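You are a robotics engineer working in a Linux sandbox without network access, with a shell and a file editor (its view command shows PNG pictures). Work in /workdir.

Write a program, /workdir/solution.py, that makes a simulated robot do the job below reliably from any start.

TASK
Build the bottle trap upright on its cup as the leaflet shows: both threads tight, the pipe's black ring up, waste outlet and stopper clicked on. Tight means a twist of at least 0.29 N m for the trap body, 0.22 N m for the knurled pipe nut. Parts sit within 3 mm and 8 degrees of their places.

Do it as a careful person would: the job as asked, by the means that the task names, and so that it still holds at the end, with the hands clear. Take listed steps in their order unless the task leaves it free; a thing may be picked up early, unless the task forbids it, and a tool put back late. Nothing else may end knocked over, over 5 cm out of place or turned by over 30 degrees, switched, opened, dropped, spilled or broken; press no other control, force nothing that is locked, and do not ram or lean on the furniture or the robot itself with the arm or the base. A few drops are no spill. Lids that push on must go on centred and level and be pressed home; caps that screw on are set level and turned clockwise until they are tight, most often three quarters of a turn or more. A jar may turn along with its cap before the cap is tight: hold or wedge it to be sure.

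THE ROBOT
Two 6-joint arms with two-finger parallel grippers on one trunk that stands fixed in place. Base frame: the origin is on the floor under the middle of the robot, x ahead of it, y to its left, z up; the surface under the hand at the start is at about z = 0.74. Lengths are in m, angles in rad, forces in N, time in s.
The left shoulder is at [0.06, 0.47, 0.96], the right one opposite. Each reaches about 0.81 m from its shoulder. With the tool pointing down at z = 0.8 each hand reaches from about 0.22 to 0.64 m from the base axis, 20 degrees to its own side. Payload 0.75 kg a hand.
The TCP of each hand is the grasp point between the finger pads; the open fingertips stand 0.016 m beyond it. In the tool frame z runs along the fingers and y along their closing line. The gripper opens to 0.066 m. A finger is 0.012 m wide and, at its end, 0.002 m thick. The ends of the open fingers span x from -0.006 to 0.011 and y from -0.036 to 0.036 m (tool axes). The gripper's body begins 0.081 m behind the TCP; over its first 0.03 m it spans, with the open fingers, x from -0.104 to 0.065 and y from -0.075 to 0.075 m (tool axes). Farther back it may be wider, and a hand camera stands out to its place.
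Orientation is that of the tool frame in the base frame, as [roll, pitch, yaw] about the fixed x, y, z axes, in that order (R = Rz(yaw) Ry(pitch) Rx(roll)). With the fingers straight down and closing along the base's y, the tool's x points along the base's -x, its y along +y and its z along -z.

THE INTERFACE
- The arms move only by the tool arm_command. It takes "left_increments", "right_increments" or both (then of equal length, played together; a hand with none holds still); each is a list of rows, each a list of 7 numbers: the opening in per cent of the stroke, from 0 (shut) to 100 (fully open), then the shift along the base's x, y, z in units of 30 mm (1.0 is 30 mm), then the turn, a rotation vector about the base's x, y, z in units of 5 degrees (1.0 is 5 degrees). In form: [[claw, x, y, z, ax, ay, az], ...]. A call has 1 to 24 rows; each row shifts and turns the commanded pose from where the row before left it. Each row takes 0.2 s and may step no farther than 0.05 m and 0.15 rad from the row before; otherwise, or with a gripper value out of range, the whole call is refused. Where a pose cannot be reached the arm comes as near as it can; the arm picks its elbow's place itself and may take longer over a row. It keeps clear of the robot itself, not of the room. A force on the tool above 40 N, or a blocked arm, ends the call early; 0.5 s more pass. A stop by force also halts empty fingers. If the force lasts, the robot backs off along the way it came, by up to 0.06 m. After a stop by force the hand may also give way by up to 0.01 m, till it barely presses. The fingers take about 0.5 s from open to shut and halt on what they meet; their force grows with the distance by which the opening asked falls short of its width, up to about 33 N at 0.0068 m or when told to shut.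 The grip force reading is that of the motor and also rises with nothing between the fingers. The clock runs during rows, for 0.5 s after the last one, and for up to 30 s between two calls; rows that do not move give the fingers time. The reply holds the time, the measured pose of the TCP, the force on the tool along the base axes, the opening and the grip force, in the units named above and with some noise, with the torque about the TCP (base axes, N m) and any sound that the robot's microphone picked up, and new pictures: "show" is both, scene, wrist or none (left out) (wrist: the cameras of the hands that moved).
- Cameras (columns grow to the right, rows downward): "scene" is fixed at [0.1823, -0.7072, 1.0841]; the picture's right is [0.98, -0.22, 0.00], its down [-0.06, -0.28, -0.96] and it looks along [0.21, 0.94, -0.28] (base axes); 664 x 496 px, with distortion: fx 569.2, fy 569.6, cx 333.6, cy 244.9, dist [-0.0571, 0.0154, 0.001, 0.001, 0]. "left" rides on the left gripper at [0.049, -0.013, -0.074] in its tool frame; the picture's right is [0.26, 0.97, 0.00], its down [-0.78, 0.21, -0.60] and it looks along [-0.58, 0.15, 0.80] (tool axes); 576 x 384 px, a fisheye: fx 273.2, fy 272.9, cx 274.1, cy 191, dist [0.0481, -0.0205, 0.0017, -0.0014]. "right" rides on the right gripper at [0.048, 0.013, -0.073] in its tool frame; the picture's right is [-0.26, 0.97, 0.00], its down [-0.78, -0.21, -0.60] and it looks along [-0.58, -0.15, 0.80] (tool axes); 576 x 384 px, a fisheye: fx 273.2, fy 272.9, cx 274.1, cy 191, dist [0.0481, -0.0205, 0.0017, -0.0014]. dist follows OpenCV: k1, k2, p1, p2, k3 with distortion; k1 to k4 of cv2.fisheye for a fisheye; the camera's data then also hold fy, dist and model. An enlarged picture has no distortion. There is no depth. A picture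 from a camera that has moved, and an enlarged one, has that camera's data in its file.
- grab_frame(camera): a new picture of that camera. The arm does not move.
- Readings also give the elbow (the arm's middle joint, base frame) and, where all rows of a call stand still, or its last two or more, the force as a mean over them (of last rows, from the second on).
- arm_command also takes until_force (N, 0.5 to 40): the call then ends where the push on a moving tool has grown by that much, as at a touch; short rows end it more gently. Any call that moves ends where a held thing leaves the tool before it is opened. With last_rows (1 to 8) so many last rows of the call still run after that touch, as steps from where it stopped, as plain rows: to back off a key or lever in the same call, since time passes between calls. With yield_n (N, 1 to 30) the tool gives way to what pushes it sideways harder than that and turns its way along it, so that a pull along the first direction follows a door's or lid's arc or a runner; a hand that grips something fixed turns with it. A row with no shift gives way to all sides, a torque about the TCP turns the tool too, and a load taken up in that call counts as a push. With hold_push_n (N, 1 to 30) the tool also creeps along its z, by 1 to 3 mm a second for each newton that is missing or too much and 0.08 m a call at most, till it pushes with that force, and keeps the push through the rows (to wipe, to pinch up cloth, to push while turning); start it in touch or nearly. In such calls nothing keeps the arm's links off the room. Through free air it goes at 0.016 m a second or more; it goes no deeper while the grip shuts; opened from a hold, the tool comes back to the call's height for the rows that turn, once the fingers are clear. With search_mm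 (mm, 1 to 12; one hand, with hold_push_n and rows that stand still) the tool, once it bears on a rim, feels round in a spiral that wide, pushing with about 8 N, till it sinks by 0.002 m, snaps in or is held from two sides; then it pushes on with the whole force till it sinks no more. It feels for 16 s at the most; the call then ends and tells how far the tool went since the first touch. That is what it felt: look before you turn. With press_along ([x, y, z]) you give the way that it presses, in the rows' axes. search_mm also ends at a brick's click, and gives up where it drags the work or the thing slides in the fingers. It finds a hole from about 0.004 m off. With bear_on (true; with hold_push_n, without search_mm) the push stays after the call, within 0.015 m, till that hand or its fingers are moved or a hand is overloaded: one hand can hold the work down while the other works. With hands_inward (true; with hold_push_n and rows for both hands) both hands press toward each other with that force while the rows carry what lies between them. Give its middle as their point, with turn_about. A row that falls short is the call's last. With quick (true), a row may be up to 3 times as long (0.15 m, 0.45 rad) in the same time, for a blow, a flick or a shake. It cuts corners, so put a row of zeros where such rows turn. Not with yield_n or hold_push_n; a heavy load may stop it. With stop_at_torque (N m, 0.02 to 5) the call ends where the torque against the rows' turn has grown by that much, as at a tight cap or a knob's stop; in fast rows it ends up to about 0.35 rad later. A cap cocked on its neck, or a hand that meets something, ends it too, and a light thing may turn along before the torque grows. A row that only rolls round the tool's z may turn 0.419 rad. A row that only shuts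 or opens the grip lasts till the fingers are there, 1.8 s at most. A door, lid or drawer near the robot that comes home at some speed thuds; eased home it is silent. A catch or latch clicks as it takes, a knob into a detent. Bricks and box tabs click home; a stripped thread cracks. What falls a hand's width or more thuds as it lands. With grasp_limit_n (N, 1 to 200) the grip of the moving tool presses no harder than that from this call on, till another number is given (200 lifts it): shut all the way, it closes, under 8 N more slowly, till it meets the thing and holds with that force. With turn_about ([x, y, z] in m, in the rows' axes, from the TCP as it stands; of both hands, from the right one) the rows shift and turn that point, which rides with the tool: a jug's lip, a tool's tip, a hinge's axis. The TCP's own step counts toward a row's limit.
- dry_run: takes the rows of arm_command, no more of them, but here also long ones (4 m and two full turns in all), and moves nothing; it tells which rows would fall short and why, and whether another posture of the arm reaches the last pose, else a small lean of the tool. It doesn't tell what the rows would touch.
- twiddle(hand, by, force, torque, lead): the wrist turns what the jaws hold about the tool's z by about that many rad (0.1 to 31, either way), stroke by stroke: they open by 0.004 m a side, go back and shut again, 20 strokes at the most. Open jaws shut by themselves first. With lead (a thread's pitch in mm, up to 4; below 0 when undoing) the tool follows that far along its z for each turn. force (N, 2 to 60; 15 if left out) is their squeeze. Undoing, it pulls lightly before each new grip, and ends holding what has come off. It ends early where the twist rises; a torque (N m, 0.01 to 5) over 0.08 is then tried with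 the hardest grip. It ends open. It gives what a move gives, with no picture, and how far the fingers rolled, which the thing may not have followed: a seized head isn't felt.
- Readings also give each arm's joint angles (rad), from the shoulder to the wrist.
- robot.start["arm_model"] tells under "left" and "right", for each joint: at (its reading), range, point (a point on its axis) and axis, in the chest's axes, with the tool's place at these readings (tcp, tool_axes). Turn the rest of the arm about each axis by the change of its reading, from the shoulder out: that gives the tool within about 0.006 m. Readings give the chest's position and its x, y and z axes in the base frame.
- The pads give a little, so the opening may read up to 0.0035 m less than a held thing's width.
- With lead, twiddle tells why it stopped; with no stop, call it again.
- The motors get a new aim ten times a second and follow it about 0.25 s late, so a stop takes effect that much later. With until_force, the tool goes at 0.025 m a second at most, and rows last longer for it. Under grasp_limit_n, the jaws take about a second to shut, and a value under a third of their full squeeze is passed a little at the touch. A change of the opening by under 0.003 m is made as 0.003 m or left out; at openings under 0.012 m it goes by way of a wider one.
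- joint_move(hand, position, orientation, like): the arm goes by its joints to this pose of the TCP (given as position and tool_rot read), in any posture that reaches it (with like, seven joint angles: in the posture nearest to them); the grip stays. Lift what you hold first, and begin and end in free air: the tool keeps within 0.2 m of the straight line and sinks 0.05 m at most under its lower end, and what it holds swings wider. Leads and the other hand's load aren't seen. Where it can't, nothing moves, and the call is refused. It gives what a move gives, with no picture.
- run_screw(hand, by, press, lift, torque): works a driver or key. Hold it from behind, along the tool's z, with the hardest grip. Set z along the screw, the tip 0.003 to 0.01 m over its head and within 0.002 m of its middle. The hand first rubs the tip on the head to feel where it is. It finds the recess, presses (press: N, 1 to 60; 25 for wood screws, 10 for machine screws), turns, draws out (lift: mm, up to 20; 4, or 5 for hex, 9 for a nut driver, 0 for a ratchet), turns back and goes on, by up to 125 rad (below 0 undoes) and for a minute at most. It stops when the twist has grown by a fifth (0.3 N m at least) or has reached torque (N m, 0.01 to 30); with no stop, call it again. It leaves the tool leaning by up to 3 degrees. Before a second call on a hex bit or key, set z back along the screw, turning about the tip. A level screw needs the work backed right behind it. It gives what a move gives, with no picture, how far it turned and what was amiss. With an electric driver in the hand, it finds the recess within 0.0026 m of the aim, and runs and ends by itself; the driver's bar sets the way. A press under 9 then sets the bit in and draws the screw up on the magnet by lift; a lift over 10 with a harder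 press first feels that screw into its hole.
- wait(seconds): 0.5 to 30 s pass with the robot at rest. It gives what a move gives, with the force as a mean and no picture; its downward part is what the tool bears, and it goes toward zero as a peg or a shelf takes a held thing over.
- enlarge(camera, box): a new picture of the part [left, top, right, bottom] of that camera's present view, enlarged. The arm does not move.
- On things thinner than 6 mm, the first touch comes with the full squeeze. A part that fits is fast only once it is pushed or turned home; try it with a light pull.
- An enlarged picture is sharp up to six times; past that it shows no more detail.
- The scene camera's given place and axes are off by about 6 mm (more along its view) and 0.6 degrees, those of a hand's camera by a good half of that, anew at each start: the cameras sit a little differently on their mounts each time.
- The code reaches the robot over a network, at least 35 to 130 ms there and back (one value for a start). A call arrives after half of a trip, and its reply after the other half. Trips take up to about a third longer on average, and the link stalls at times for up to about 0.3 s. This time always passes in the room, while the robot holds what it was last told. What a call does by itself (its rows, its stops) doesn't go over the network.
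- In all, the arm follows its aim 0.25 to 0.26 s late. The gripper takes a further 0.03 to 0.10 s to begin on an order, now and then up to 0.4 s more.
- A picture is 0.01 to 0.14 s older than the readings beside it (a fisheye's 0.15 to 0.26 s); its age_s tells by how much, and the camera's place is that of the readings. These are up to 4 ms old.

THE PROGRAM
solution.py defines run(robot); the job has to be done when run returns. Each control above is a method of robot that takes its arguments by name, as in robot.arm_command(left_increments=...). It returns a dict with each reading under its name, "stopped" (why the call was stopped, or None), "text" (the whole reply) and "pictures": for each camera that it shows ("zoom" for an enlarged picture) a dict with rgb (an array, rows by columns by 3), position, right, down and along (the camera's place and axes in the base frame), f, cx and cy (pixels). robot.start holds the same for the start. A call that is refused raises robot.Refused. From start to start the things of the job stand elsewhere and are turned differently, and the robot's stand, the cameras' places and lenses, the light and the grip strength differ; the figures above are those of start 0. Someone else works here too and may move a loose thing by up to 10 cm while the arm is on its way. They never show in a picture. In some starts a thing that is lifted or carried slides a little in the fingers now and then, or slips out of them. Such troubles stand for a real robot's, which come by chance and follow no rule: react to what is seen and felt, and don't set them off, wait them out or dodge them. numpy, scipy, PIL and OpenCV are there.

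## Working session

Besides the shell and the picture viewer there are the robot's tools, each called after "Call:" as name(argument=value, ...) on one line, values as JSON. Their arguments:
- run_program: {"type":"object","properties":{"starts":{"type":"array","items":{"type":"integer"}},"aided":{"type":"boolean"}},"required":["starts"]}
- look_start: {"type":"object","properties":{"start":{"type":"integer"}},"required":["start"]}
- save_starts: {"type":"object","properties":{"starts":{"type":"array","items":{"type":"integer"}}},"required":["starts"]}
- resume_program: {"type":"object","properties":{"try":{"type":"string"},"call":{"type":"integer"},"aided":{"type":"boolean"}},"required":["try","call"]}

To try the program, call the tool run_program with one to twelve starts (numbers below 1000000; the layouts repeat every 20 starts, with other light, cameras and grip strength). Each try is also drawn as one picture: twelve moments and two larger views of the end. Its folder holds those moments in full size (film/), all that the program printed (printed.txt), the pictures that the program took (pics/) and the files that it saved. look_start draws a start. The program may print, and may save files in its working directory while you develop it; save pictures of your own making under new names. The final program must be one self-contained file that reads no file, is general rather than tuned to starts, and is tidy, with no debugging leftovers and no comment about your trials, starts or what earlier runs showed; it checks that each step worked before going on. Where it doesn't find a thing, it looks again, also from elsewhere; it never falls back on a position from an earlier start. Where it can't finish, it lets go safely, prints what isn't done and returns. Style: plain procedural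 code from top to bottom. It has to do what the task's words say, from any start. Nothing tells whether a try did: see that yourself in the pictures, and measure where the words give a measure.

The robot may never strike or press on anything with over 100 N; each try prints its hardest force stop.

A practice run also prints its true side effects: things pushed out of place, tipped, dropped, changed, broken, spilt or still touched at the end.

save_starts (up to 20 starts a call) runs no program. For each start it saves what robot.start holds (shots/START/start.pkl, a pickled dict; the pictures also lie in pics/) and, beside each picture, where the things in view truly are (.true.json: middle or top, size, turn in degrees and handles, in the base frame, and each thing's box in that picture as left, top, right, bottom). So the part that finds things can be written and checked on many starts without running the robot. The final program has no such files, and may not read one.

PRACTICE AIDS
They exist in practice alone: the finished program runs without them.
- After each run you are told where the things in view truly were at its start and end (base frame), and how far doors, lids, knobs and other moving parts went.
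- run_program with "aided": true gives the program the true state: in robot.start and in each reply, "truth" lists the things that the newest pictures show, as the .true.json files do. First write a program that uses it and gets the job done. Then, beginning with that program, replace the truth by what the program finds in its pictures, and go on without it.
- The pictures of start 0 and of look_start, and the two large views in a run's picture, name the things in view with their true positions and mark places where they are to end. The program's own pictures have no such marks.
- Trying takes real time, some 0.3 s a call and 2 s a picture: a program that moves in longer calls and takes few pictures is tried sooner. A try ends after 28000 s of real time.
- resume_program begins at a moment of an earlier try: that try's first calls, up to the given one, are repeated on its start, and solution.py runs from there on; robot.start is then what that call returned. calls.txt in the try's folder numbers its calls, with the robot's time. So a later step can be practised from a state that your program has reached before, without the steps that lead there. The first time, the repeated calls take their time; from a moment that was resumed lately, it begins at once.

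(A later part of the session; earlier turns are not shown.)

```bash
cd /workdir && cat dev/p6_job.py | sed -n 1,430p
```

```text
# Choosing places


def holder_points(site):
    """Points spread over the hand that holds the cup at a site."""
    return site + UP * HOLD_HEIGHT + (bare_hand(WIDE) - HOLD_POINT) @ leaning("right", site, HOLD_TILT).T


def in_holders_way(site, room):
    """The loose parts that leave less than this room to the hand that holds the cup at a site."""
    points = holder_points(site)
    return {name for name, thing in things.items() if name != "cup" and clearance(points, [thing]) < min(room, clearance(points, []))}


def table_grid(xs, ys):
    return np.stack(np.meshgrid(xs, ys, TABLE), -1).reshape(-1, 3)


def beyond_trays(places):
    """How far some places lie outside the left and the right tray."""
    beyond = np.array([np.abs((places - middle) @ axes.T) - TRAY_HALF for middle, axes in state["trays"]])
    return np.linalg.norm(np.maximum(beyond, 0), axis=2) + np.minimum(beyond.max(2), 0)


def floor_room(points):
    """How far some points keep from the rims of the trays and from the stands of the rings."""
    stands = [standing(name, state["homes"][name] - UP * EXTENTS[name][1]) for name in RINGS]
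    return min(clearance(points, stands), np.hypot(beyond_trays(points), np.maximum(points[:, 2] - TRAY_RIM, 0)).min())


def between_arms(sites, slack=0.0):
    """Whether both hands can work on the trap at some places."""
    return (sites[..., 0] > 0.315 - slack) & (reach("right", sites) < 0.735 + slack) & (reach("left", sites) < 0.56 + slack)


def choose_site(name):
    """The place on the bare table that both arms reach best, with room for holding the cup and for taking the next part."""
    here, parts = things["cup"]["base"], things["cup"]["parts"]
    sites = table_grid(here[0] + 0.004 * np.arange(-75, 50), here[1] + 0.004 * np.arange(-90, 75))
    way = np.linalg.norm((sites - here)[:, :2], axis=1)
    front = max(0.32, 0.03 + min(middle[0] - np.abs(axes[:, 0]) @ TRAY_HALF for middle, axes in state["trays"]))
    crowded = not is_handy(name) and best_pinch(name) is None
    free = (beyond_trays(sites).min(0) > 0.04) & (sites[:, 0] > front) & (reach("left", sites) < 0.56 if crowded else between_arms(sites))
    for key, thing in things.items():
        free &= (key == "cup") | (np.linalg.norm(sites - middle_of(thing), axis=1) > 0.08)
    free |= (way < 0.001) & between_arms(sites, 0.008) & (name != "seal")
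    if not free.any():
        raise LookupError("there is no free place that both hands reach")
    cost = np.maximum(reach("right", sites) - 0.13, reach("left", sites)) + 0.1 * way
    cost -= (way < 0.001) * (0.012 if name in ("seal", "pipe") else 0.06)
    cost += 4 * crowded * np.maximum(0.14 - np.linalg.norm(sites - middle_of(things[name]), axis=1), 0)
    gone = set(things if "nut" in parts else ("pipe", "nut") if "body" in parts else ())
    return min(zip(sites[free], cost[free]), key=lambda pair: pair[1] + 0.06 * len(in_holders_way(pair[0], 0.012) - gone))[0]


def free_spots(name, hand):
    """Places where a hand can set a part down out of the way and in reach of the part's own hand, the best first:
    where it stood at first, between the trays, and on or beside the right one."""
    spots = table_grid(np.arange(0.3, 0.52, 0.015), np.arange(-0.3, 0.4, 0.015))
    outside, ((left, _), (right, _)) = beyond_trays(spots), state["trays"]
    spots[outside[1] < 0, 2] = TRAY_FLOOR
    between = (right[1] < spots[:, 1]) & (spots[:, 1] < left[1])
    free = (outside[1] < -0.04) | ((outside.min(0) > 0.04) & (between | (outside[1] < 0.07)))
    others, hands = [thing for key, thing in things.items() if key != name], {hand, GRIPS[name]["hand"]}
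    holder = holder_points(things["cup"]["base"]) if "cup" in things and name != "cup" else np.ones((1, 3))

    def merit(spot):
        rooms = [clearance(holder, [standing(name, spot)]), *(np.linalg.norm(spot - thing["base"]) - 0.06 for thing in others)]
        rooms += [clearance(spot + UP * 0.02 + (HAND_BODY @ leaning(owner, spot, 0.8).T), others) for owner in hands]
        beyond = max(reach(owner, spot) - REACH[owner] + 0.065 for owner in hands)
        return min(*rooms, 0.03) - max(beyond, 0) - 0.02 * abs(reach(hand, spot) - 0.42) + spot[2] - TABLE

    spots = sorted([state["homes"][name], *spots[free]], key=merit, reverse=True)
    return sorted(spots[:60], key=lambda spot: ease_at(name, spot) < 0.7) + spots[60:]


# Picking up and setting down


def grip_of(name):
    """How a thing is held; the trap is taken by the last part that has been screwed on, or else over its seal."""
    parts = things[name]["parts"]
    for top in ("nut", "body"):
        if name == "cup" and top in parts:
            return {**GRIPS["body"], "height": parts[top] + THREADS[top]["height"], "gap": THREADS[top]["gap"]}
    return {**GRIPS[name], "height": GRIPS[name]["height"] + 0.003 * (len(parts) > 1)}


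def tilt_merits(name, base):
    """How well, up to 1, each tilt of the right hand leaves it room to come to a part that stands here and to reach over the trap."""
    grip, merits = GRIPS[name], {}
    at = base + UP * grip["height"]
    over = things["cup"]["base"] + UP * (height_of(things["cup"]) + 0.02 + grip["height"])
    others = [thing for key, thing in things.items() if key != name]
    for tilt in np.radians([45, 50, 40, 35, 30, 25, 20]):
        tool = leaning("right", at, tilt)
        tcp = at - tool @ grip["point"]
        room = min(tcp[2] + (HAND_BODY @ tool[2]).min() - TRAY_RIM, approach_room(tcp, tool, others))
        elbow = solve("right", np.r_[joints("right")[:5], 0], np.array(grip["point"]), upright(tilt), over)[2]
        merits[tilt] = min(room / 0.012, (elbow - 0.2) / 0.55, 1)
    return merits


def roll_merits(name, base):
    """How well, up to 1, each roll of the left hand leaves it room on its way down to a ring that lies here."""
    grip, merits = GRIPS[name], {}
    others = [thing for key, thing in things.items() if key != name]
    on_stand = np.linalg.norm(base - state["homes"][name]) < 0.012
    for roll in np.radians(sorted(range(-160, 161, 20), key=abs)):
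        tool = leaning("left", base, 0.0) @ turn(UP * roll)
        tcp = base + UP * grip["height"] - tool @ grip["point"]
        floor = 1 if on_stand else 0.3 + floor_room(tcp + bare_hand(grip["open"]) @ tool.T) / 0.02
        merits[roll] = min(approach_room(tcp, tool, others, grip["open"]) / 0.012, floor, 1)
    return merits


def angle_merits(name, base):
    """How well a part's own hand can take it at each angle: the tilts of the right hand, or the rolls of the left one for a ring."""
    if GRIPS[name]["hand"] == "right":
        return tilt_merits(name, base)
    return roll_merits(name, base) if name in RINGS else {0.0: 1}


def best_angle(name):
    """The angle with which a part is to be taken; one that was tried before counts less."""
    merits = angle_merits(name, things[name]["base"])
    angle = max(merits, key=lambda angle: merits[angle] - 0.2 * attempts[name, angle])
    attempts[name, angle] += 1
    return angle


def ease_at(name, base):
    """How well, up to 1, a part's own hand can take it where it stands here."""
    hand = GRIPS[name]["hand"]
    return max(angle_merits(name, base).values()) if reach(hand, base) < REACH[hand] else -math.inf


def is_handy(name):
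    """Whether a part stands upright where its own hand can take it well, or as well as can be had."""
    ease = ease_at(name, things[name]["base"]) if is_upright(things[name]) else -math.inf
    if name in RINGS or attempts[name, "set down"] > 1:
        return ease > 0.1
    return ease > 0.65 or ease > 0.2 and ease > ease_at(name, free_spots(name, GRIPS[name]["hand"])[0]) - 0.2


def holds(hand, gap):
    return abs(reading(hand, "finger_gap") - gap) < min(0.004, 0.6 * gap)


def approach(name, grip, tilt, roll):
    """Bring the open fingers round a thing, looking at it on the way; tells whether it stayed in its place."""
    hand, point, axis = grip["hand"], np.array(grip["point"]), upright(tilt)
    above = 0 if tilt else max(height_of(things[name]) - grip["height"] - 0.025, 0)
    for back, span, stray in ((0.11, 0.03, 0.04), (0.04, 0.012, 0.012)):
        thing = things[name]
        goal = thing["base"] + thing["axis"] * grip["height"]
        arms[hand]["opening"] = WIDE if back > 0.1 or tilt else grip["open"]
        travel(hand, point, axis, goal - leaning(hand, goal, tilt)[:, 2] * (back + above), roll)
        off = see(hand, name, span)
        if off is None:
            find_again(hand, thing)
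        if off is None or off > stray:
            return False
    thing = things[name]
    goal = thing["base"] + thing["axis"] * grip["height"] + UP * (thing["axis"][:2] @ pose(hand)[1][:2] @ point)
    move(hand, point, axis, goal, speed=0.01)
    settle(hand, point, axis, goal)
    return True


def hold(hand, name, grip):
    """Note that a hand has gripped a thing, and see how it sits in the fingers."""
    thing = things.pop(name)
    thing.pop("seen", None)
    arms[hand].update(held={**in_tool(hand, thing), "gripped": True}, grip=grip, origin=thing["base"])
    check_hold(hand, 0.005)


def take(name):
    """Pick a thing up in the grip in which it is put on."""
    for _ in range(6):
        stand_up(name)
        grip, angle = grip_of(name), best_angle(name)
        hand, tilt, roll = ("right", angle, 0.0) if grip["hand"] == "right" else ("left", 0.0, angle)
        if not approach(name, grip, tilt, roll):
            continue
        set_grip(hand, 0.0)
        if holds(hand, grip["gap"]):
            break
        set_grip(hand, grip["open"])
        retreat(hand, 0.05)
    else:
        raise LookupError(f"the {name} could not be gripped")
    hold(hand, name, grip)
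    move(hand, arms[hand]["held"]["base"], upright(tilt), arms[hand]["origin"] + UP * 0.025, speed=0.015)
    check_hold(hand, 0.008)


def check_hold(hand, span):
    """Make sure that a thing is still in the fingers, and see where it is in them."""
    if not holds(hand, arms[hand]["grip"]["gap"]):
        raise RuntimeError(f"the {hand} hand has lost what it held")
    guess = in_room(hand, arms[hand]["held"])
    found = fit(look(hand, guess, span), guess, (), span, 0.004)
    if found["match"] > 0.5:
        arms[hand]["held"] = in_tool(hand, found)


def carry(hand, foot, speed=None, learn=True):
    """Bring the foot of what a hand holds to a place, upright; the wrist rolls against a thing that leans sideways in a tilted grip."""
    held = arms[hand]["held"]
    x, y, _ = held["axis"]
    if speed is None:
        travel(hand, held["base"], held["axis"], foot, math.atan(-y / x) if x < -0.25 and abs(y) > 0.09 else 0.0)
    else:
        move(hand, held["base"], held["axis"], foot, speed=speed, learn=learn)


def release(hand):
    """Open a hand; gives the thing that it held, as it was let go."""
    set_grip(hand, arms[hand]["grip"]["open"])
    thing, arms[hand]["held"] = in_room(hand, arms[hand]["held"]), None
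    return {key: thing[key] for key in ("parts", "base", "axis")}


def put_down(hand, foot):
    """Stand what a hand holds on the table or a tray."""
    carry(hand, foot + UP * 0.025)
    check_hold(hand, 0.008)
    carry(hand, foot + UP * 0.005, 0.01)
    carry(hand, foot - UP * 0.0015, 0.004, False)
    thing = release(hand)
    things[name_of(thing)] = {"parts": thing["parts"], "base": np.r_[thing["base"][:2], foot[2]], "axis": UP}
    retreat(hand, max(0.05, height_of(thing) - arms[hand]["grip"]["height"] + 0.01))


def approach_room(at, tool, obstacles, gap=WIDE):
    """How far an open hand keeps from some things on its way along its fingers to a pose."""
    points = at + bare_hand(gap) @ tool.T
    return min(clearance(points - tool[:, 2] * back, obstacles) for back in np.linspace(0, 0.11, 8))


def hover(hand, at, tool):
    """The posture from which a hand can go along its fingers to a pose, and lift from there; None if there is none."""
    q = posture(hand, TCP, at - tool[:, 2] * 0.08, tool)
    if q is None or any(posture(hand, TCP, at + UP * rise, tool, q) is None for rise in (-0.01, 0.025, 0.12)):
        return None
    return q


def setting_pitch(held):
    """The pitch of a hand at which a thing held this way is most nearly upright on the table while the hand stays off it."""
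    def merit(pitch):
        tool = pitched(heading(0), pitch)
        floor = lowest(placed(held, TCP, tool))
        room = min((HAND_BODY @ tool[2]).min() - 0.016, (FINGER @ tool[2]).min() - 0.002) - floor
        return held["axis"] @ tool[2] + 100 * min(room, 0)

    return max(np.radians(np.arange(-70, 71)), key=merit)


def pinch_place(thing, height, tool):
    """Where the fingers go to pinch a thing at this height of its axis without touching the table."""
    place = thing["base"] + height * thing["axis"]
    return place + UP * max(lowest(thing) + 0.0025 - place[2] - ((FINGER - PINCH_POINT) @ tool[2]).min(), 0)


def best_pinch(name):
    """The hand, grip, tool axes and posture with which a part, as it lies, can be reached and turned most nearly upright; or None."""
    thing, ways = things[name], []
    if name in RINGS or len(thing["parts"]) > 3:
        return None
    others = [neighbour for key, neighbour in things.items() if key != name]
    azimuths = math.atan2(thing["axis"][1], thing["axis"][0]) + np.radians(np.arange(0, 360, 30))
    for azimuth, pitch in itertools.product(azimuths, np.radians(np.arange(-50, 56, 5))):
        tool = pitched(heading(azimuth), pitch)
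        side, part = ("foot", name) if tool[:, 2] @ thing["axis"] > 0 else ("top", "body" if "body" in thing["parts"] else name)
        for rank, (way_in, height, width) in enumerate(PINCHES[part]):
            if way_in != side or abs(tool[:, 1] @ thing["axis"]) > 0.13:
                continue
            grip = {"height": thing["parts"][part] + height, "gap": width - 0.0015, "open": min(WIDE, 2 * EXTENTS[part][0] + 0.016)}
            at = pinch_place(thing, grip["height"], tool) - tool @ PINCH_POINT
            room = min(at[2] + (HAND_BODY @ tool[2]).min() - TRAY_RIM, approach_room(at, tool, others, grip["open"]))
            held = placed(thing, -tool.T @ at, tool.T)
            tilt = math.acos(min(held["axis"] @ upright(setting_pitch(held)), 1))
            for hand in (hand for hand in HANDS if room > 0.002 and not arms[hand]["held"]):
                floor = floor_room(at + bare_hand(grip["open"]) @ tool.T)
                key = name, hand, rank, pitch
                ease = heading(azimuth) @ outward(hand, at) + 3 * (hand == GRIPS[name]["hand"]) - abs(pitch) - rank // 2 - 3 * attempts[key]
                ways.append((min(room, 0.015) * 15 + min(floor, 0.006) * 30 - tilt + 0.04 * ease, hand, grip, tool, at, key))
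    for _, hand, grip, tool, at, key in sorted(ways, key=lambda way: -way[0]):
        q = hover(hand, at, tool)
        if q is not None:
            return hand, {**grip, "key": key}, tool, q
    return None


def pinch(name):
    """Pick a part up however it lies; gives the hand that holds it, or None if that is to be tried anew."""
    way = best_pinch(name)
    if way is None:
        raise RuntimeError(f"the {name} lies where no hand can take it")
    hand, grip, tool, q = way
    attempts[grip["key"]] += 1
    park(other(hand))
    arms[hand]["opening"] = WIDE
    swing(hand, q)
    for back, span in ((0.035, 0.025), (0.0, 0.012)):
        thing = things[name]
        off = see(hand, name, span)
        if off is None or off > span:
            find_again(hand, thing)
            return None
        tool = turn(np.cross(thing["axis"], things[name]["axis"])) @ tool
        goal = pinch_place(things[name], grip["height"], tool) - tool[:, 2] * back
        arms[hand]["opening"] = grip["open"]
        glide(hand, PINCH_POINT, goal, tool)
    for _ in range(2):
        if np.linalg.norm(pose(hand, None, PINCH_POINT)[0] - goal) > 0.0015:
            glide(hand, PINCH_POINT, goal, tool)
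    set_grip(hand, 0.0)
    if not holds(hand, grip["gap"]):
        raise RuntimeError(f"the {name} is not between the fingers")
    hold(hand, name, grip)
    glide(hand, PINCH_POINT, goal + UP * 0.03, tool)
    check_hold(hand, 0.008)
    return hand


def setting_pose(hand):
    """A free spot, the tool axes with which a hand can set what it has pinched on it, and a posture above it.
    A part that cannot be stood up in this grip is laid, if it can be, so that the hand can come at it from its top."""
    held = arms[hand]["held"]
    pitch, spots = setting_pitch(held), free_spots(name_of(held), hand)
    stands = held["axis"] @ upright(pitch) > 0.98
    for choice, room, count in ((spots[:60], 0.015, 1 if stands else 2), (spots, 0.006, 1)):
        for spot in choice:
            out = outward(hand, spot)
            tools = [pitched(turn(UP * angle) @ out, pitch) for angle in np.radians(np.arange(0, 360, 30))]
            for tool in sorted(tools, key=lambda tool: (0.2 * tool[:, 0] - tool[:, 2]) @ out if stands else abs(tool[:, 2] @ out)):
                tool = turn(np.cross(tool @ held["axis"], UP)) @ tool if stands else tool
                thing = placed(held, TCP, tool)
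                at = spot - middle_of(thing) * [1, 1, 0] - UP * lowest(thing)
                visits = [(at, tool), (spot + UP * 0.02, pitched(across(UP, thing["axis"])[0], -0.7))][:count]
                clear = all(approach_room(*visit, things.values(), arms[hand]["grip"]["open"]) > room for visit in visits)
                if clear and all(hover(hand, *visit) is not None for visit in visits):
                    return spot, tool, posture(hand, TCP, at + UP * 0.025, tool, hover(hand, at, tool))
    raise LookupError(f"there is no room to set the {name_of(held)} down")


def set_down(hand):
    """Set a pinched part down as nearly upright as the grip allows."""
    spot, tool, q = setting_pose(hand)
    swing(hand, q)
    check_hold(hand, 0.008)
    thing = in_room(hand, arms[hand]["held"])
    tool = turn(np.cross(thing["axis"], UP)) @ pose(hand)[1] if is_upright(thing) else tool
    thing = placed(arms[hand]["held"], TCP, tool)
    at = spot - middle_of(thing) * [1, 1, 0] - UP * lowest(thing)
    glide(hand, TCP, at + UP * 0.005, tool)
    glide(hand, TCP, at - UP * 0.001, tool, False)
    thing = things[name_of(thing)] = release(hand)
    glide(hand, TCP, at - tool[:, 2] * 0.06 + UP * 0.01, tool)
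    fallen.add(name_of(thing))
    attempts[name_of(thing), "set down"] += 1
    find_again(hand, thing)


def stand_up(name):
    """Get a part to stand upright where its own hand can take it."""
    for _ in range(6):
        if is_handy(name):
            return
        hand = pinch(name)
        if hand:
            set_down(hand)
    raise LookupError(f"the {name} could not be stood up")


# Putting parts on


def trap_without(*names):
    trap = things["cup"]
    parts = {name: height for name, height in trap["parts"].items() if name not in names}
    return {"parts": parts, "base": trap["base"], "axis": trap["axis"]}


def watch(hand, height):
    """Take an open hand to its post beside the trap, from where it sees this height from the side."""
    foot = things["cup"]["base"]
    post = foot + UP * max(height + 0.025, 0.11) - outward(hand, foot) * (0.13 if hand == "left" else 0.18)
    points = bare_hand(WIDE) @ leaning(hand, post, 0.55).T
    while clearance(post + points, things.values()) < 0.02 and post[2] < TABLE + 0.26:
        post = post + UP * 0.02
    arms[hand]["opening"] = WIDE
    if np.linalg.norm(pose(hand)[0] - post) > 0.03 or reading(hand, "finger_gap") < WIDE - 0.005:
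        travel(hand, TCP, upright(0.55), post)


def find_trap(hand, height, unsure=None):
    """See the trap from a hand's post, and search for it if it is not where it was; a part that may not be on it is left out of account."""
    watch(hand, height)
    parts, things["cup"]["parts"] = things["cup"]["parts"], trap_without(unsure)["parts"]
    if see(hand, "cup", 0.015, 0.004) is None:
        find_again(hand, things["cup"])
        if not is_upright(things["cup"]):
            raise LookupError("the trap has been knocked over")
        watch(hand, height)
        see(hand, "cup")
    things["cup"]["parts"] = parts


def gauge(part, trap, feet, span, trust):
    """Where a part's foot lies from the trap's foot, and the part as the first hand sees it.
    feet holds where each hand that is to look last saw the trap's foot."""
    eyes = list(feet)
    offset = part["base"] - feet[eyes[0]]
    level = np.clip(height_of(trap), offset[2], offset[2] + height_of(part))
    weight, depth = np.diag([trust, trust, 0.002]), max(0.004, 0.66 * span)
    total, views, first = weight @ offset, 0, None
    for hand in eyes:
        view, lower = look_at(hand, feet[hand] + UP * level, 0.05), {**trap, "base": feet[hand]}
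        upper = fit(view, {**part, "base": feet[hand] + offset}, [lower], span, depth, 0.04)
        lower = fit(view, lower, [upper], span, depth, 0.012)
        if upper["match"] < 0.47 or ("pipe" not in part["parts"] and not colour_fits(view, upper, [lower])):
            continue
        if hand == eyes[0]:
```

```bash
cd /workdir && cat dev/p6_job.py | sed -n 430,849p
```

```text
        if hand == eyes[0]:
            first = upper
        if lower["match"] > 0.45 and lower["count"] > (200 if len(eyes) > 1 else 100) and abs(lower["base"][2] - trap["base"][2]) < 0.0045:
            feet[hand] = lower["base"] + (upper["base"] - lower["base"]) @ lower["axis"] * (lower["axis"] - UP)
            ray = unit(upper["base"] - view["at"])
            across_ray = (np.eye(3) - 0.95 * np.outer(ray, ray)) * min(1, upper["match"] / 0.7, lower["match"] / 0.7) ** 4
            weight, total, views = weight + across_ray, total + across_ray @ (upper["base"] - feet[hand]), views + 1
            offset = np.linalg.solve(weight, total)
    return (offset if views else None), first


def shift_trap(name):
    """Move the cup, with what is on it, to where both hands can work on it and the next part can be taken."""
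    if not arms["left"]["held"]:
        stand_up("cup")
        state["site"] = choose_site(name)
        if np.linalg.norm(state["site"] - things["cup"]["base"]) < 0.015:
            return True
        park("right")
        take("cup")
    put_down("left", state["site"])
    find_trap("left", height_of(things["cup"]))
    return np.linalg.norm(state["site"] - things["cup"]["base"]) < 0.015


def set_on(name):
    """Centre a held part over the trap by both cameras, lower it on and let it go."""
    hand, at, trap = GRIPS[name]["hand"], FITS_AT[name], things["cup"]
    feet, span, low = dict.fromkeys((hand, other(hand)), trap["base"]), 0.012, False
    state["snapped"] = False
    away = (in_room(hand, arms[hand]["held"])["base"] - trap["base"]) * [1, 1, 0]
    if name == "body" and np.linalg.norm(away) > 0.13:
        carry(hand, trap["base"] + unit(away) * 0.1 + UP * 0.03)
    carry(hand, trap["base"] + UP * (height_of(trap) + 0.02))
    for _ in range(12):
        if not holds(hand, GRIPS[name]["gap"]):
            raise RuntimeError(f"the {hand} hand has lost the {name}")
        felt = in_room(hand, arms[hand]["held"])["base"] - feet[hand]
        offset, seen = gauge(in_room(hand, arms[hand]["held"]), trap, feet, span, 0.02)
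        if offset is None and not low:
            raise RuntimeError(f"the {name} is not seen over the trap")
        if low and at["release"] and offset is not None:
            offset[2] = felt[2]
        elif seen:
            arms[hand]["held"] = in_tool(hand, seen)
        held, miss, span = arms[hand]["held"], math.inf if offset is None else math.hypot(*offset[:2]), 0.005
        feet[hand] = in_room(hand, held)["base"] - (felt if offset is None else offset)
        if at["release"]:
            deep = max(at["release"], at["mouth"] - 0.0055)
            if low and (miss < 0.003 or name == "body") and felt[2] < (deep + at["mouth"]) / 2:
                break
        else:
            deep = at["mouth"] + 0.002 - (TIPS - held["base"]) @ held["axis"]
            if low and miss < 0.0015 and -0.0014 < offset[2] - deep < 0.002:
                break
        low = miss < (0.0015 if at["release"] else 0.002) and offset[2] < at["mouth"] + 0.008 and not (low and at["release"])
        goal = feet[hand] + UP * (deep if low else at["mouth"] + 0.005)
        if low and at["release"]:
            path = plan(hand, joints(hand), held["base"], held["axis"], feet[hand] + UP * (at["mouth"] + 0.002), speed=0.004)
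            follow(hand, path + plan(hand, path[-1], held["base"], held["axis"], goal, speed=0.003), False)
        else:
            carry(hand, goal, 0.004 if low else 0.008)
            settle(hand, held["base"], held["axis"], goal, 0.0011, 0.0012 if low else 0.002, 3)
    else:
        raise RuntimeError(f"the {name} would not go on")
    if at["release"] and deep > at["release"]:
        carry(hand, feet[hand] + UP * at["release"], 0.007, False)
    release(hand)
    trap["parts"] = {**trap["parts"], name: at["rest"]}
    retreat(hand, 0.05)


def inspect(name, eyes, height, span):
    """The offset of a part on the trap from the trap's foot; None if it is not seen near this height."""
    trap = trap_without(name, "washer") if name == "nut" else trap_without(name)
    return gauge(standing(name, trap["base"] + UP * height), trap, dict.fromkeys(eyes, trap["base"]), span, 0.1)[0]


def find_askew(hand, name):
    """A part that hangs askew on the trap, as a hand's camera sees it; None if it is not there."""
    trap, at = trap_without(name), FITS_AT[name]
    view = look_at(hand, trap["base"] + UP * at["mouth"], 0.055)
    trap = fit(view, trap, (), 0.006, 0.004, 0.012)
    heights = np.arange(at["mouth"], max(at["rest"], at["mouth"] - 0.035), -0.008)
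    axes = [unit(UP + lean * heading(angle)) for lean in (0.22, 0.45) for angle in np.arange(16) * math.pi / 8]
    guesses = [{**standing(name, trap["base"] + UP * height), "axis": axis} for height in heights for axis in axes]
    fits = [fit(view, guess, [trap], 0.008, 0.004, 0.15) for guess in guesses]
    good = [found for found in fits if found["match"] > 0.7 and found["count"] > 120 and colour_fits(view, found, [trap])]
    return max(good, key=lambda found: found["match"], default=None)


def stroke_down(name):
    """Push a ring that has caught on its way down to its seat, with a fingertip on either side."""
    at, (radius, height) = FITS_AT[name], EXTENTS[name]
    arms["left"]["opening"] = 2 * radius - 0.0045
    foot = over_trap(TIP_MIDDLE, at["mouth"] + 0.025, 0.0)
    move("left", TIP_MIDDLE, upright(0), foot + UP * (at["mouth"] + 0.008), speed=0.008)
    settle("left", TIP_MIDDLE, upright(0), foot + UP * (at["mouth"] + 0.008), 0.0008)
    move("left", TIP_MIDDLE, upright(0), foot + UP * (at["rest"] + height + 0.003), speed=0.003, learn=False)
    set_grip("left", WIDE)
    retreat("left", 0.06)


def seated(name):
    """Whether a part that was let go has come to rest in its place; if not, it is helped down or found again."""
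    hand, at = GRIPS[name]["hand"], FITS_AT[name]
    watch(hand, at["mouth"])
    for height in np.linspace(at["rest"], at["mouth"], 2 + int((at["mouth"] - at["rest"]) / 0.022)):
        offset = inspect(name, (hand, other(hand)), height, 0.012)
        if offset is not None:
            break
    if offset is not None and offset[2] < at["rest"] + at["slack"] and math.hypot(*offset[:2]) < 0.005:
        things["cup"]["parts"] = {**things["cup"]["parts"], name: offset[2] if name in THREADS else at["rest"]}
        see(hand, "cup", 0.01, 0.0)
        return True
    foot = things["cup"]["base"]
    seen = find_askew(hand, name) or (None if offset is None else standing(name, foot + offset))
    if seen and not at["release"] and seen["base"][2] - foot[2] < at["mouth"] - 0.002:
        stroke_down(name)
        return False
    things["cup"] = trap_without(name)
    fallen.add(name)
    if seen:
        things[name] = seen
    else:
        find_again(hand, standing(name, foot))
    return False


def add(name):
    """Put a part on the trap; one that will not go on is set down and gripped anew."""
    hand = GRIPS[name]["hand"]
    if name in things:
        achieve(shift_trap, name)
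        take(name)
    find_trap(other(hand), FITS_AT[name]["mouth"], name)
    if arms[hand]["held"]:
        attempts[name, "set on"] += 1
        if attempts[name, "set on"] % 4 == 0 or not between_arms(things["cup"]["base"], 0.015):
            put_down(hand, free_spots(name, hand)[0])
            return False
        set_on(name)
    return seated(name)


# Screwing and clicking


def over_trap(point, height, roll):
    """Bring the left fingertips over the trap's axis at this height; gives the foot of that axis as their camera sees it."""
    trap = things["cup"]
    travel("left", point, upright(0), trap["base"] + UP * height, roll)
    level = min(height, height_of(trap)) - 0.01
    found = fit(look_at("left", trap["base"] + UP * level, 0.05), trap, (), 0.007, 0.004, 0.02)
    if found["match"] < 0.42:
        raise RuntimeError("the trap is not seen under the hand")
    return np.r_[(found["base"] + found["axis"] * level)[:2], found["base"][2]]


def grip_top(name, roll):
    """Take the body by its neck, or the nut, from above; gives the joint angles at which the left hand is upright there."""
    foot = things["cup"]["parts"][name]
    goal = over_trap(TIPS, foot + EXTENTS[name][1] + 0.008, roll) + UP * (foot + THREADS[name]["height"])
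    move("left", TIPS, upright(0), goal, speed=0.008)
    settle("left", TIPS, upright(0), goal, 0.001)
    set_grip("left", 0.0)
    if not holds("left", THREADS[name]["gap"]):
        raise RuntimeError(f"the {name} is not between the fingers")
    return solve("left", joints("left"), TIPS, upright(0), pose("left", None, TIPS)[0])


def leave_top():
    """Let go of the part that was turned, noting where the trap now stands."""
    things["cup"] = {"parts": things["cup"]["parts"], "base": np.r_[pose("left", None, TIPS)[0][:2], TABLE], "axis": UP}
    set_grip("left", WIDE)
    retreat("left", 0.02)


def twist(name, angle, force):
    """Turn a part clockwise while pressing the trap on the table, whose friction keeps the cup still until the thread is snug."""
    command = pushing("left", grip_top(name, -STROKE / 2), force)
    count = int(angle / 0.13) + 1
    play("left", [rolled("left", command, angle * np.clip(step / count, 0, 1)) for step in range(-1, count + 4)])
    leave_top()


def thread_left(name):
    """How far a part has still to sink on its thread."""
    home = FITS_AT[name]["home"]
    watch("right", home)
    for _ in range(2):
        offset = inspect(name, ("right",), things["cup"]["parts"][name], 0.007)
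        if offset is not None:
            things["cup"]["parts"][name] = offset[2]
            return offset[2] - home
        find_trap("right", home)
    raise RuntimeError(f"the {name} is not seen on the trap")


def run_down(name):
    """Turn a part until it sinks no farther on its thread."""
    left = thread_left(name)
    for _ in range(9):
        twist(name, STROKE, 14 if name == "body" else 12)
        before, left = left, thread_left(name)
        if left < 0.0018 and before - left < 0.5 * PITCH * STROKE / (2 * math.pi):
            return
    raise RuntimeError(f"the {name} does not run down its thread")


def aim_spout():
    """Spin the snug trap until its spout, seen from above, points away from the hand that is to hold the cup."""
    for _ in range(4):
        trap = things["cup"]
        travel("left", TCP, upright(0), trap["base"] + UP * 0.27)
        view = look("left", trap, 0.0)
        spout, away = find_spout(view, fit(view, trap, (), 0.008, 0.004, 0.012)), outward("right", trap["base"])
        angle = (math.atan2(np.cross(away, spout)[2], away @ spout) - 0.3) % (2 * math.pi)
        if angle < 1.0 or angle > 2 * math.pi - 0.9:
            return
        twist("nut" if "nut" in trap["parts"] else "body", angle, 7)
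    raise RuntimeError("the spout could not be turned away")


def make_room():
    """Move the parts aside that stand where the hand is to hold the cup."""
    if arms["right"]["held"]:
        put_down("right", arms["right"]["origin"])
    for name in in_holders_way(things["cup"]["base"], 0.003):
        take(name)
        put_down(GRIPS[name]["hand"], free_spots(name, GRIPS[name]["hand"])[0])
        attempts.clear()


def hold_cup():
    """Take the cup from the side with the right hand."""
    axis = upright(HOLD_TILT)
    for back in (0.13, 0.055):
        goal = things["cup"]["base"] + UP * HOLD_HEIGHT
        travel("right", HOLD_POINT, axis, goal - leaning("right", goal, HOLD_TILT)[:, 2] * back)
        if see("right", "cup", 0.01, 0.004) is None:
            raise RuntimeError("the trap is not seen")
    goal = things["cup"]["base"] + UP * HOLD_HEIGHT
    move("right", HOLD_POINT, axis, goal, speed=0.01)
    settle("right", HOLD_POINT, axis, goal, 0.0015, 0.002)
    set_grip("right", 0.0)
    if not holds("right", 2 * PROFILES["cup"][2, 0]):
        raise RuntimeError("the cup is not between the fingers")


def free_roll(name):
    """The roll of the left wrist from which it can turn a little way without meeting the hand that holds the cup."""
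    goal = things["cup"]["base"] + UP * (things["cup"]["parts"][name] + THREADS[name]["height"])
    rolls = np.arange(-2.9, 2.95, 0.1)
    q = solve("left", np.r_[joints("left")[:5], 0], TIPS, upright(0), goal)
    gaps = path_clearance("left", [rolled("left", np.r_[q[:5], -arms["left"]["offset"][5]], roll) for roll in rolls])[:, 1]
    return rolls[np.argmax([gaps[k:k + 7].min() for k in range(len(rolls) - 7)])]


def tighten(name):
    """Hold the cup and twist a snug part home; gives the greatest twist that the wrist read."""
    goal = THREADS[name]["twist"] + 0.12
    hold_cup()
    roll, peak = free_roll(name), 0.0
    for _ in range(3):
        command, angle, torque = pushing("left", grip_top(name, roll), 4), 0.0, 0.0
        while angle < 0.6 and torque < goal:
            angle += np.clip((goal + 0.03 - torque) / 4, 0.012, 0.07)
            play("left", [rolled("left", command, angle)] * 4)
            torque = abs(reading("left", "moment")[2])
            peak = max(peak, torque)
        play("left", [command_for("left", joints("left"))] * 2)
        leave_top()
        if peak >= goal:
            break
    retreat("left", 0.08)
    set_grip("right", WIDE)
    retreat("right", 0.09)
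    return peak


def screw(name):
    """Screw the body or the nut tight."""
    make_room()
    find_trap("right", FITS_AT[name]["home"])
    run_down(name)
    aim_spout()
    if tighten(name) < THREADS[name]["twist"] + 0.06:
        return False
    things["cup"]["parts"][name] = FITS_AT[name]["home"]
    return True


def press(name):
    """Press a part straight down with the left fingertips until it clicks."""
    point, at = TIP_MIDDLE, FITS_AT[name]
    top = at["rest"] + EXTENTS[name][1]
    if not state["snapped"]:
        find_trap("right", at["mouth"])
        arms["left"]["opening"] = CLICKS[name]
        goal = over_trap(point, top + 0.025, 0.0) + UP * top
        move("left", point, upright(0), goal + UP * 0.004, speed=0.01)
        settle("left", point, upright(0), goal + UP * 0.004, 0.001, 0.002)
        move("left", point, upright(0), goal, speed=0.004, learn=False)
        q = solve("left", joints("left"), point, upright(0), np.r_[goal[:2], pose("left", None, point)[0][2]])
        for force in range(4, 49, 4):
            play("left", [pushing("left", q, force)] * 4)
            if state["snapped"]:
                break
        retreat("left", 0.04)
    if state["snapped"]:
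        things["cup"]["parts"][name] = at["home"]
    return state["snapped"]


# The job


def offset_held(hand):
    """How far the foot of what a hand holds lies from the trap's axis, and how high."""
    offset = in_room(hand, arms[hand]["held"])["base"] - {**missing, **things}["cup"]["base"]
    return math.hypot(*offset[:2]), offset[2]


def recover():
    """After a mishap, get the hands clear and find again what is lost. A part that has reached its thread is let go there,
    and one that is lost over the trap is first looked for on it."""
    for hand, arm in arms.items():
        name = arm["held"] and name_of(arm["held"])
        aside, height = offset_held(hand) if name in FITS_AT else (math.inf, 0)
        if name and holds(hand, arm["grip"]["gap"]) and not (name in THREADS and aside < 0.006 and height < FITS_AT[name]["rest"] + 0.003):
            if "point" in arm["grip"]:
                carry(hand, in_room(hand, arm["held"])["base"] + UP * 0.02, 0.01)
            else:
                set_down(hand)
            continue
        if name:
            lost = release(hand)
            fallen.add(name)
            if aside < 0.015 and "cup" in things:
                things["cup"]["parts"] = {**things["cup"]["parts"], name: FITS_AT[name]["rest"]}
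            else:
                missing[name] = lost
        else:
            set_grip(hand, WIDE)
        if pose(hand)[0][2] < TABLE + 0.25:
            withdraw(hand)
        arm["opening"] = WIDE
    for name, thing in list(missing.items()):
        find_again(GRIPS[name]["hand"], thing)


def achieve(action, *arguments):
    """Try a step until it is seen to have worked, getting the hands clear after a mishap."""
    mishap = None
    for _ in range(11):
        try:
            if mishap:
                recover()
            mishap = None
            if action(*arguments):
                return
        except (RuntimeError, ValueError, state["robot"].Refused) as trouble:
            mishap = trouble
    raise LookupError(mishap or "it did not work")


def clear_hands():
    """Put back what a hand still holds, and take both hands away."""
    for hand in HANDS:
        try:
            if arms[hand]["held"]:
                put_down(hand, arms[hand]["origin"])
            elif reading(hand, "grasp_force") > 5:
                set_grip(hand, WIDE)
                retreat(hand, 0.06)
            park(hand)
        except (RuntimeError, LookupError, state["robot"].Refused) as trouble:
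            print(f"The {hand} hand is not clear: {trouble}.")


def set_up(robot):
    """Start afresh with this robot, and calibrate its hand cameras."""
    for store in (state, things, missing, fallen, attempts):
        store.clear()
    state.update(robot=robot, reading=robot.start)
    for hand in HANDS:
        set_up_arm(hand)
    for hand in HANDS:
        anchor(hand)
        calibrate_mount(hand)


def run(robot):
    set_up(robot)
    steps = [
        ("find the parts", survey),
        ("put on the seal", add, "seal"),
        ("put on the body", add, "body"),
        ("screw the body tight", screw, "body"),
        ("put in the pipe", add, "pipe"),
        ("put on the washer", add, "washer"),
        ("put on the nut", add, "nut"),
        ("screw the nut tight", screw, "nut"),
        ("put on the outlet", add, "outlet"),
        ("click the outlet home", press, "outlet"),
        ("put in the sieve", add, "sieve"),
        ("put on the stopper", add, "stopper"),
        ("click the stopper home", press, "stopper"),
    ]
    while steps:
        try:
            achieve(*steps[0][1:])
        except LookupError as trouble:
            print(f"Stopped because {trouble}. Not done: {', '.join(step[0] for step in steps)}.")
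            break
        steps.pop(0)
    else:
        print("The bottle trap is built.")
    clear_hands()
```

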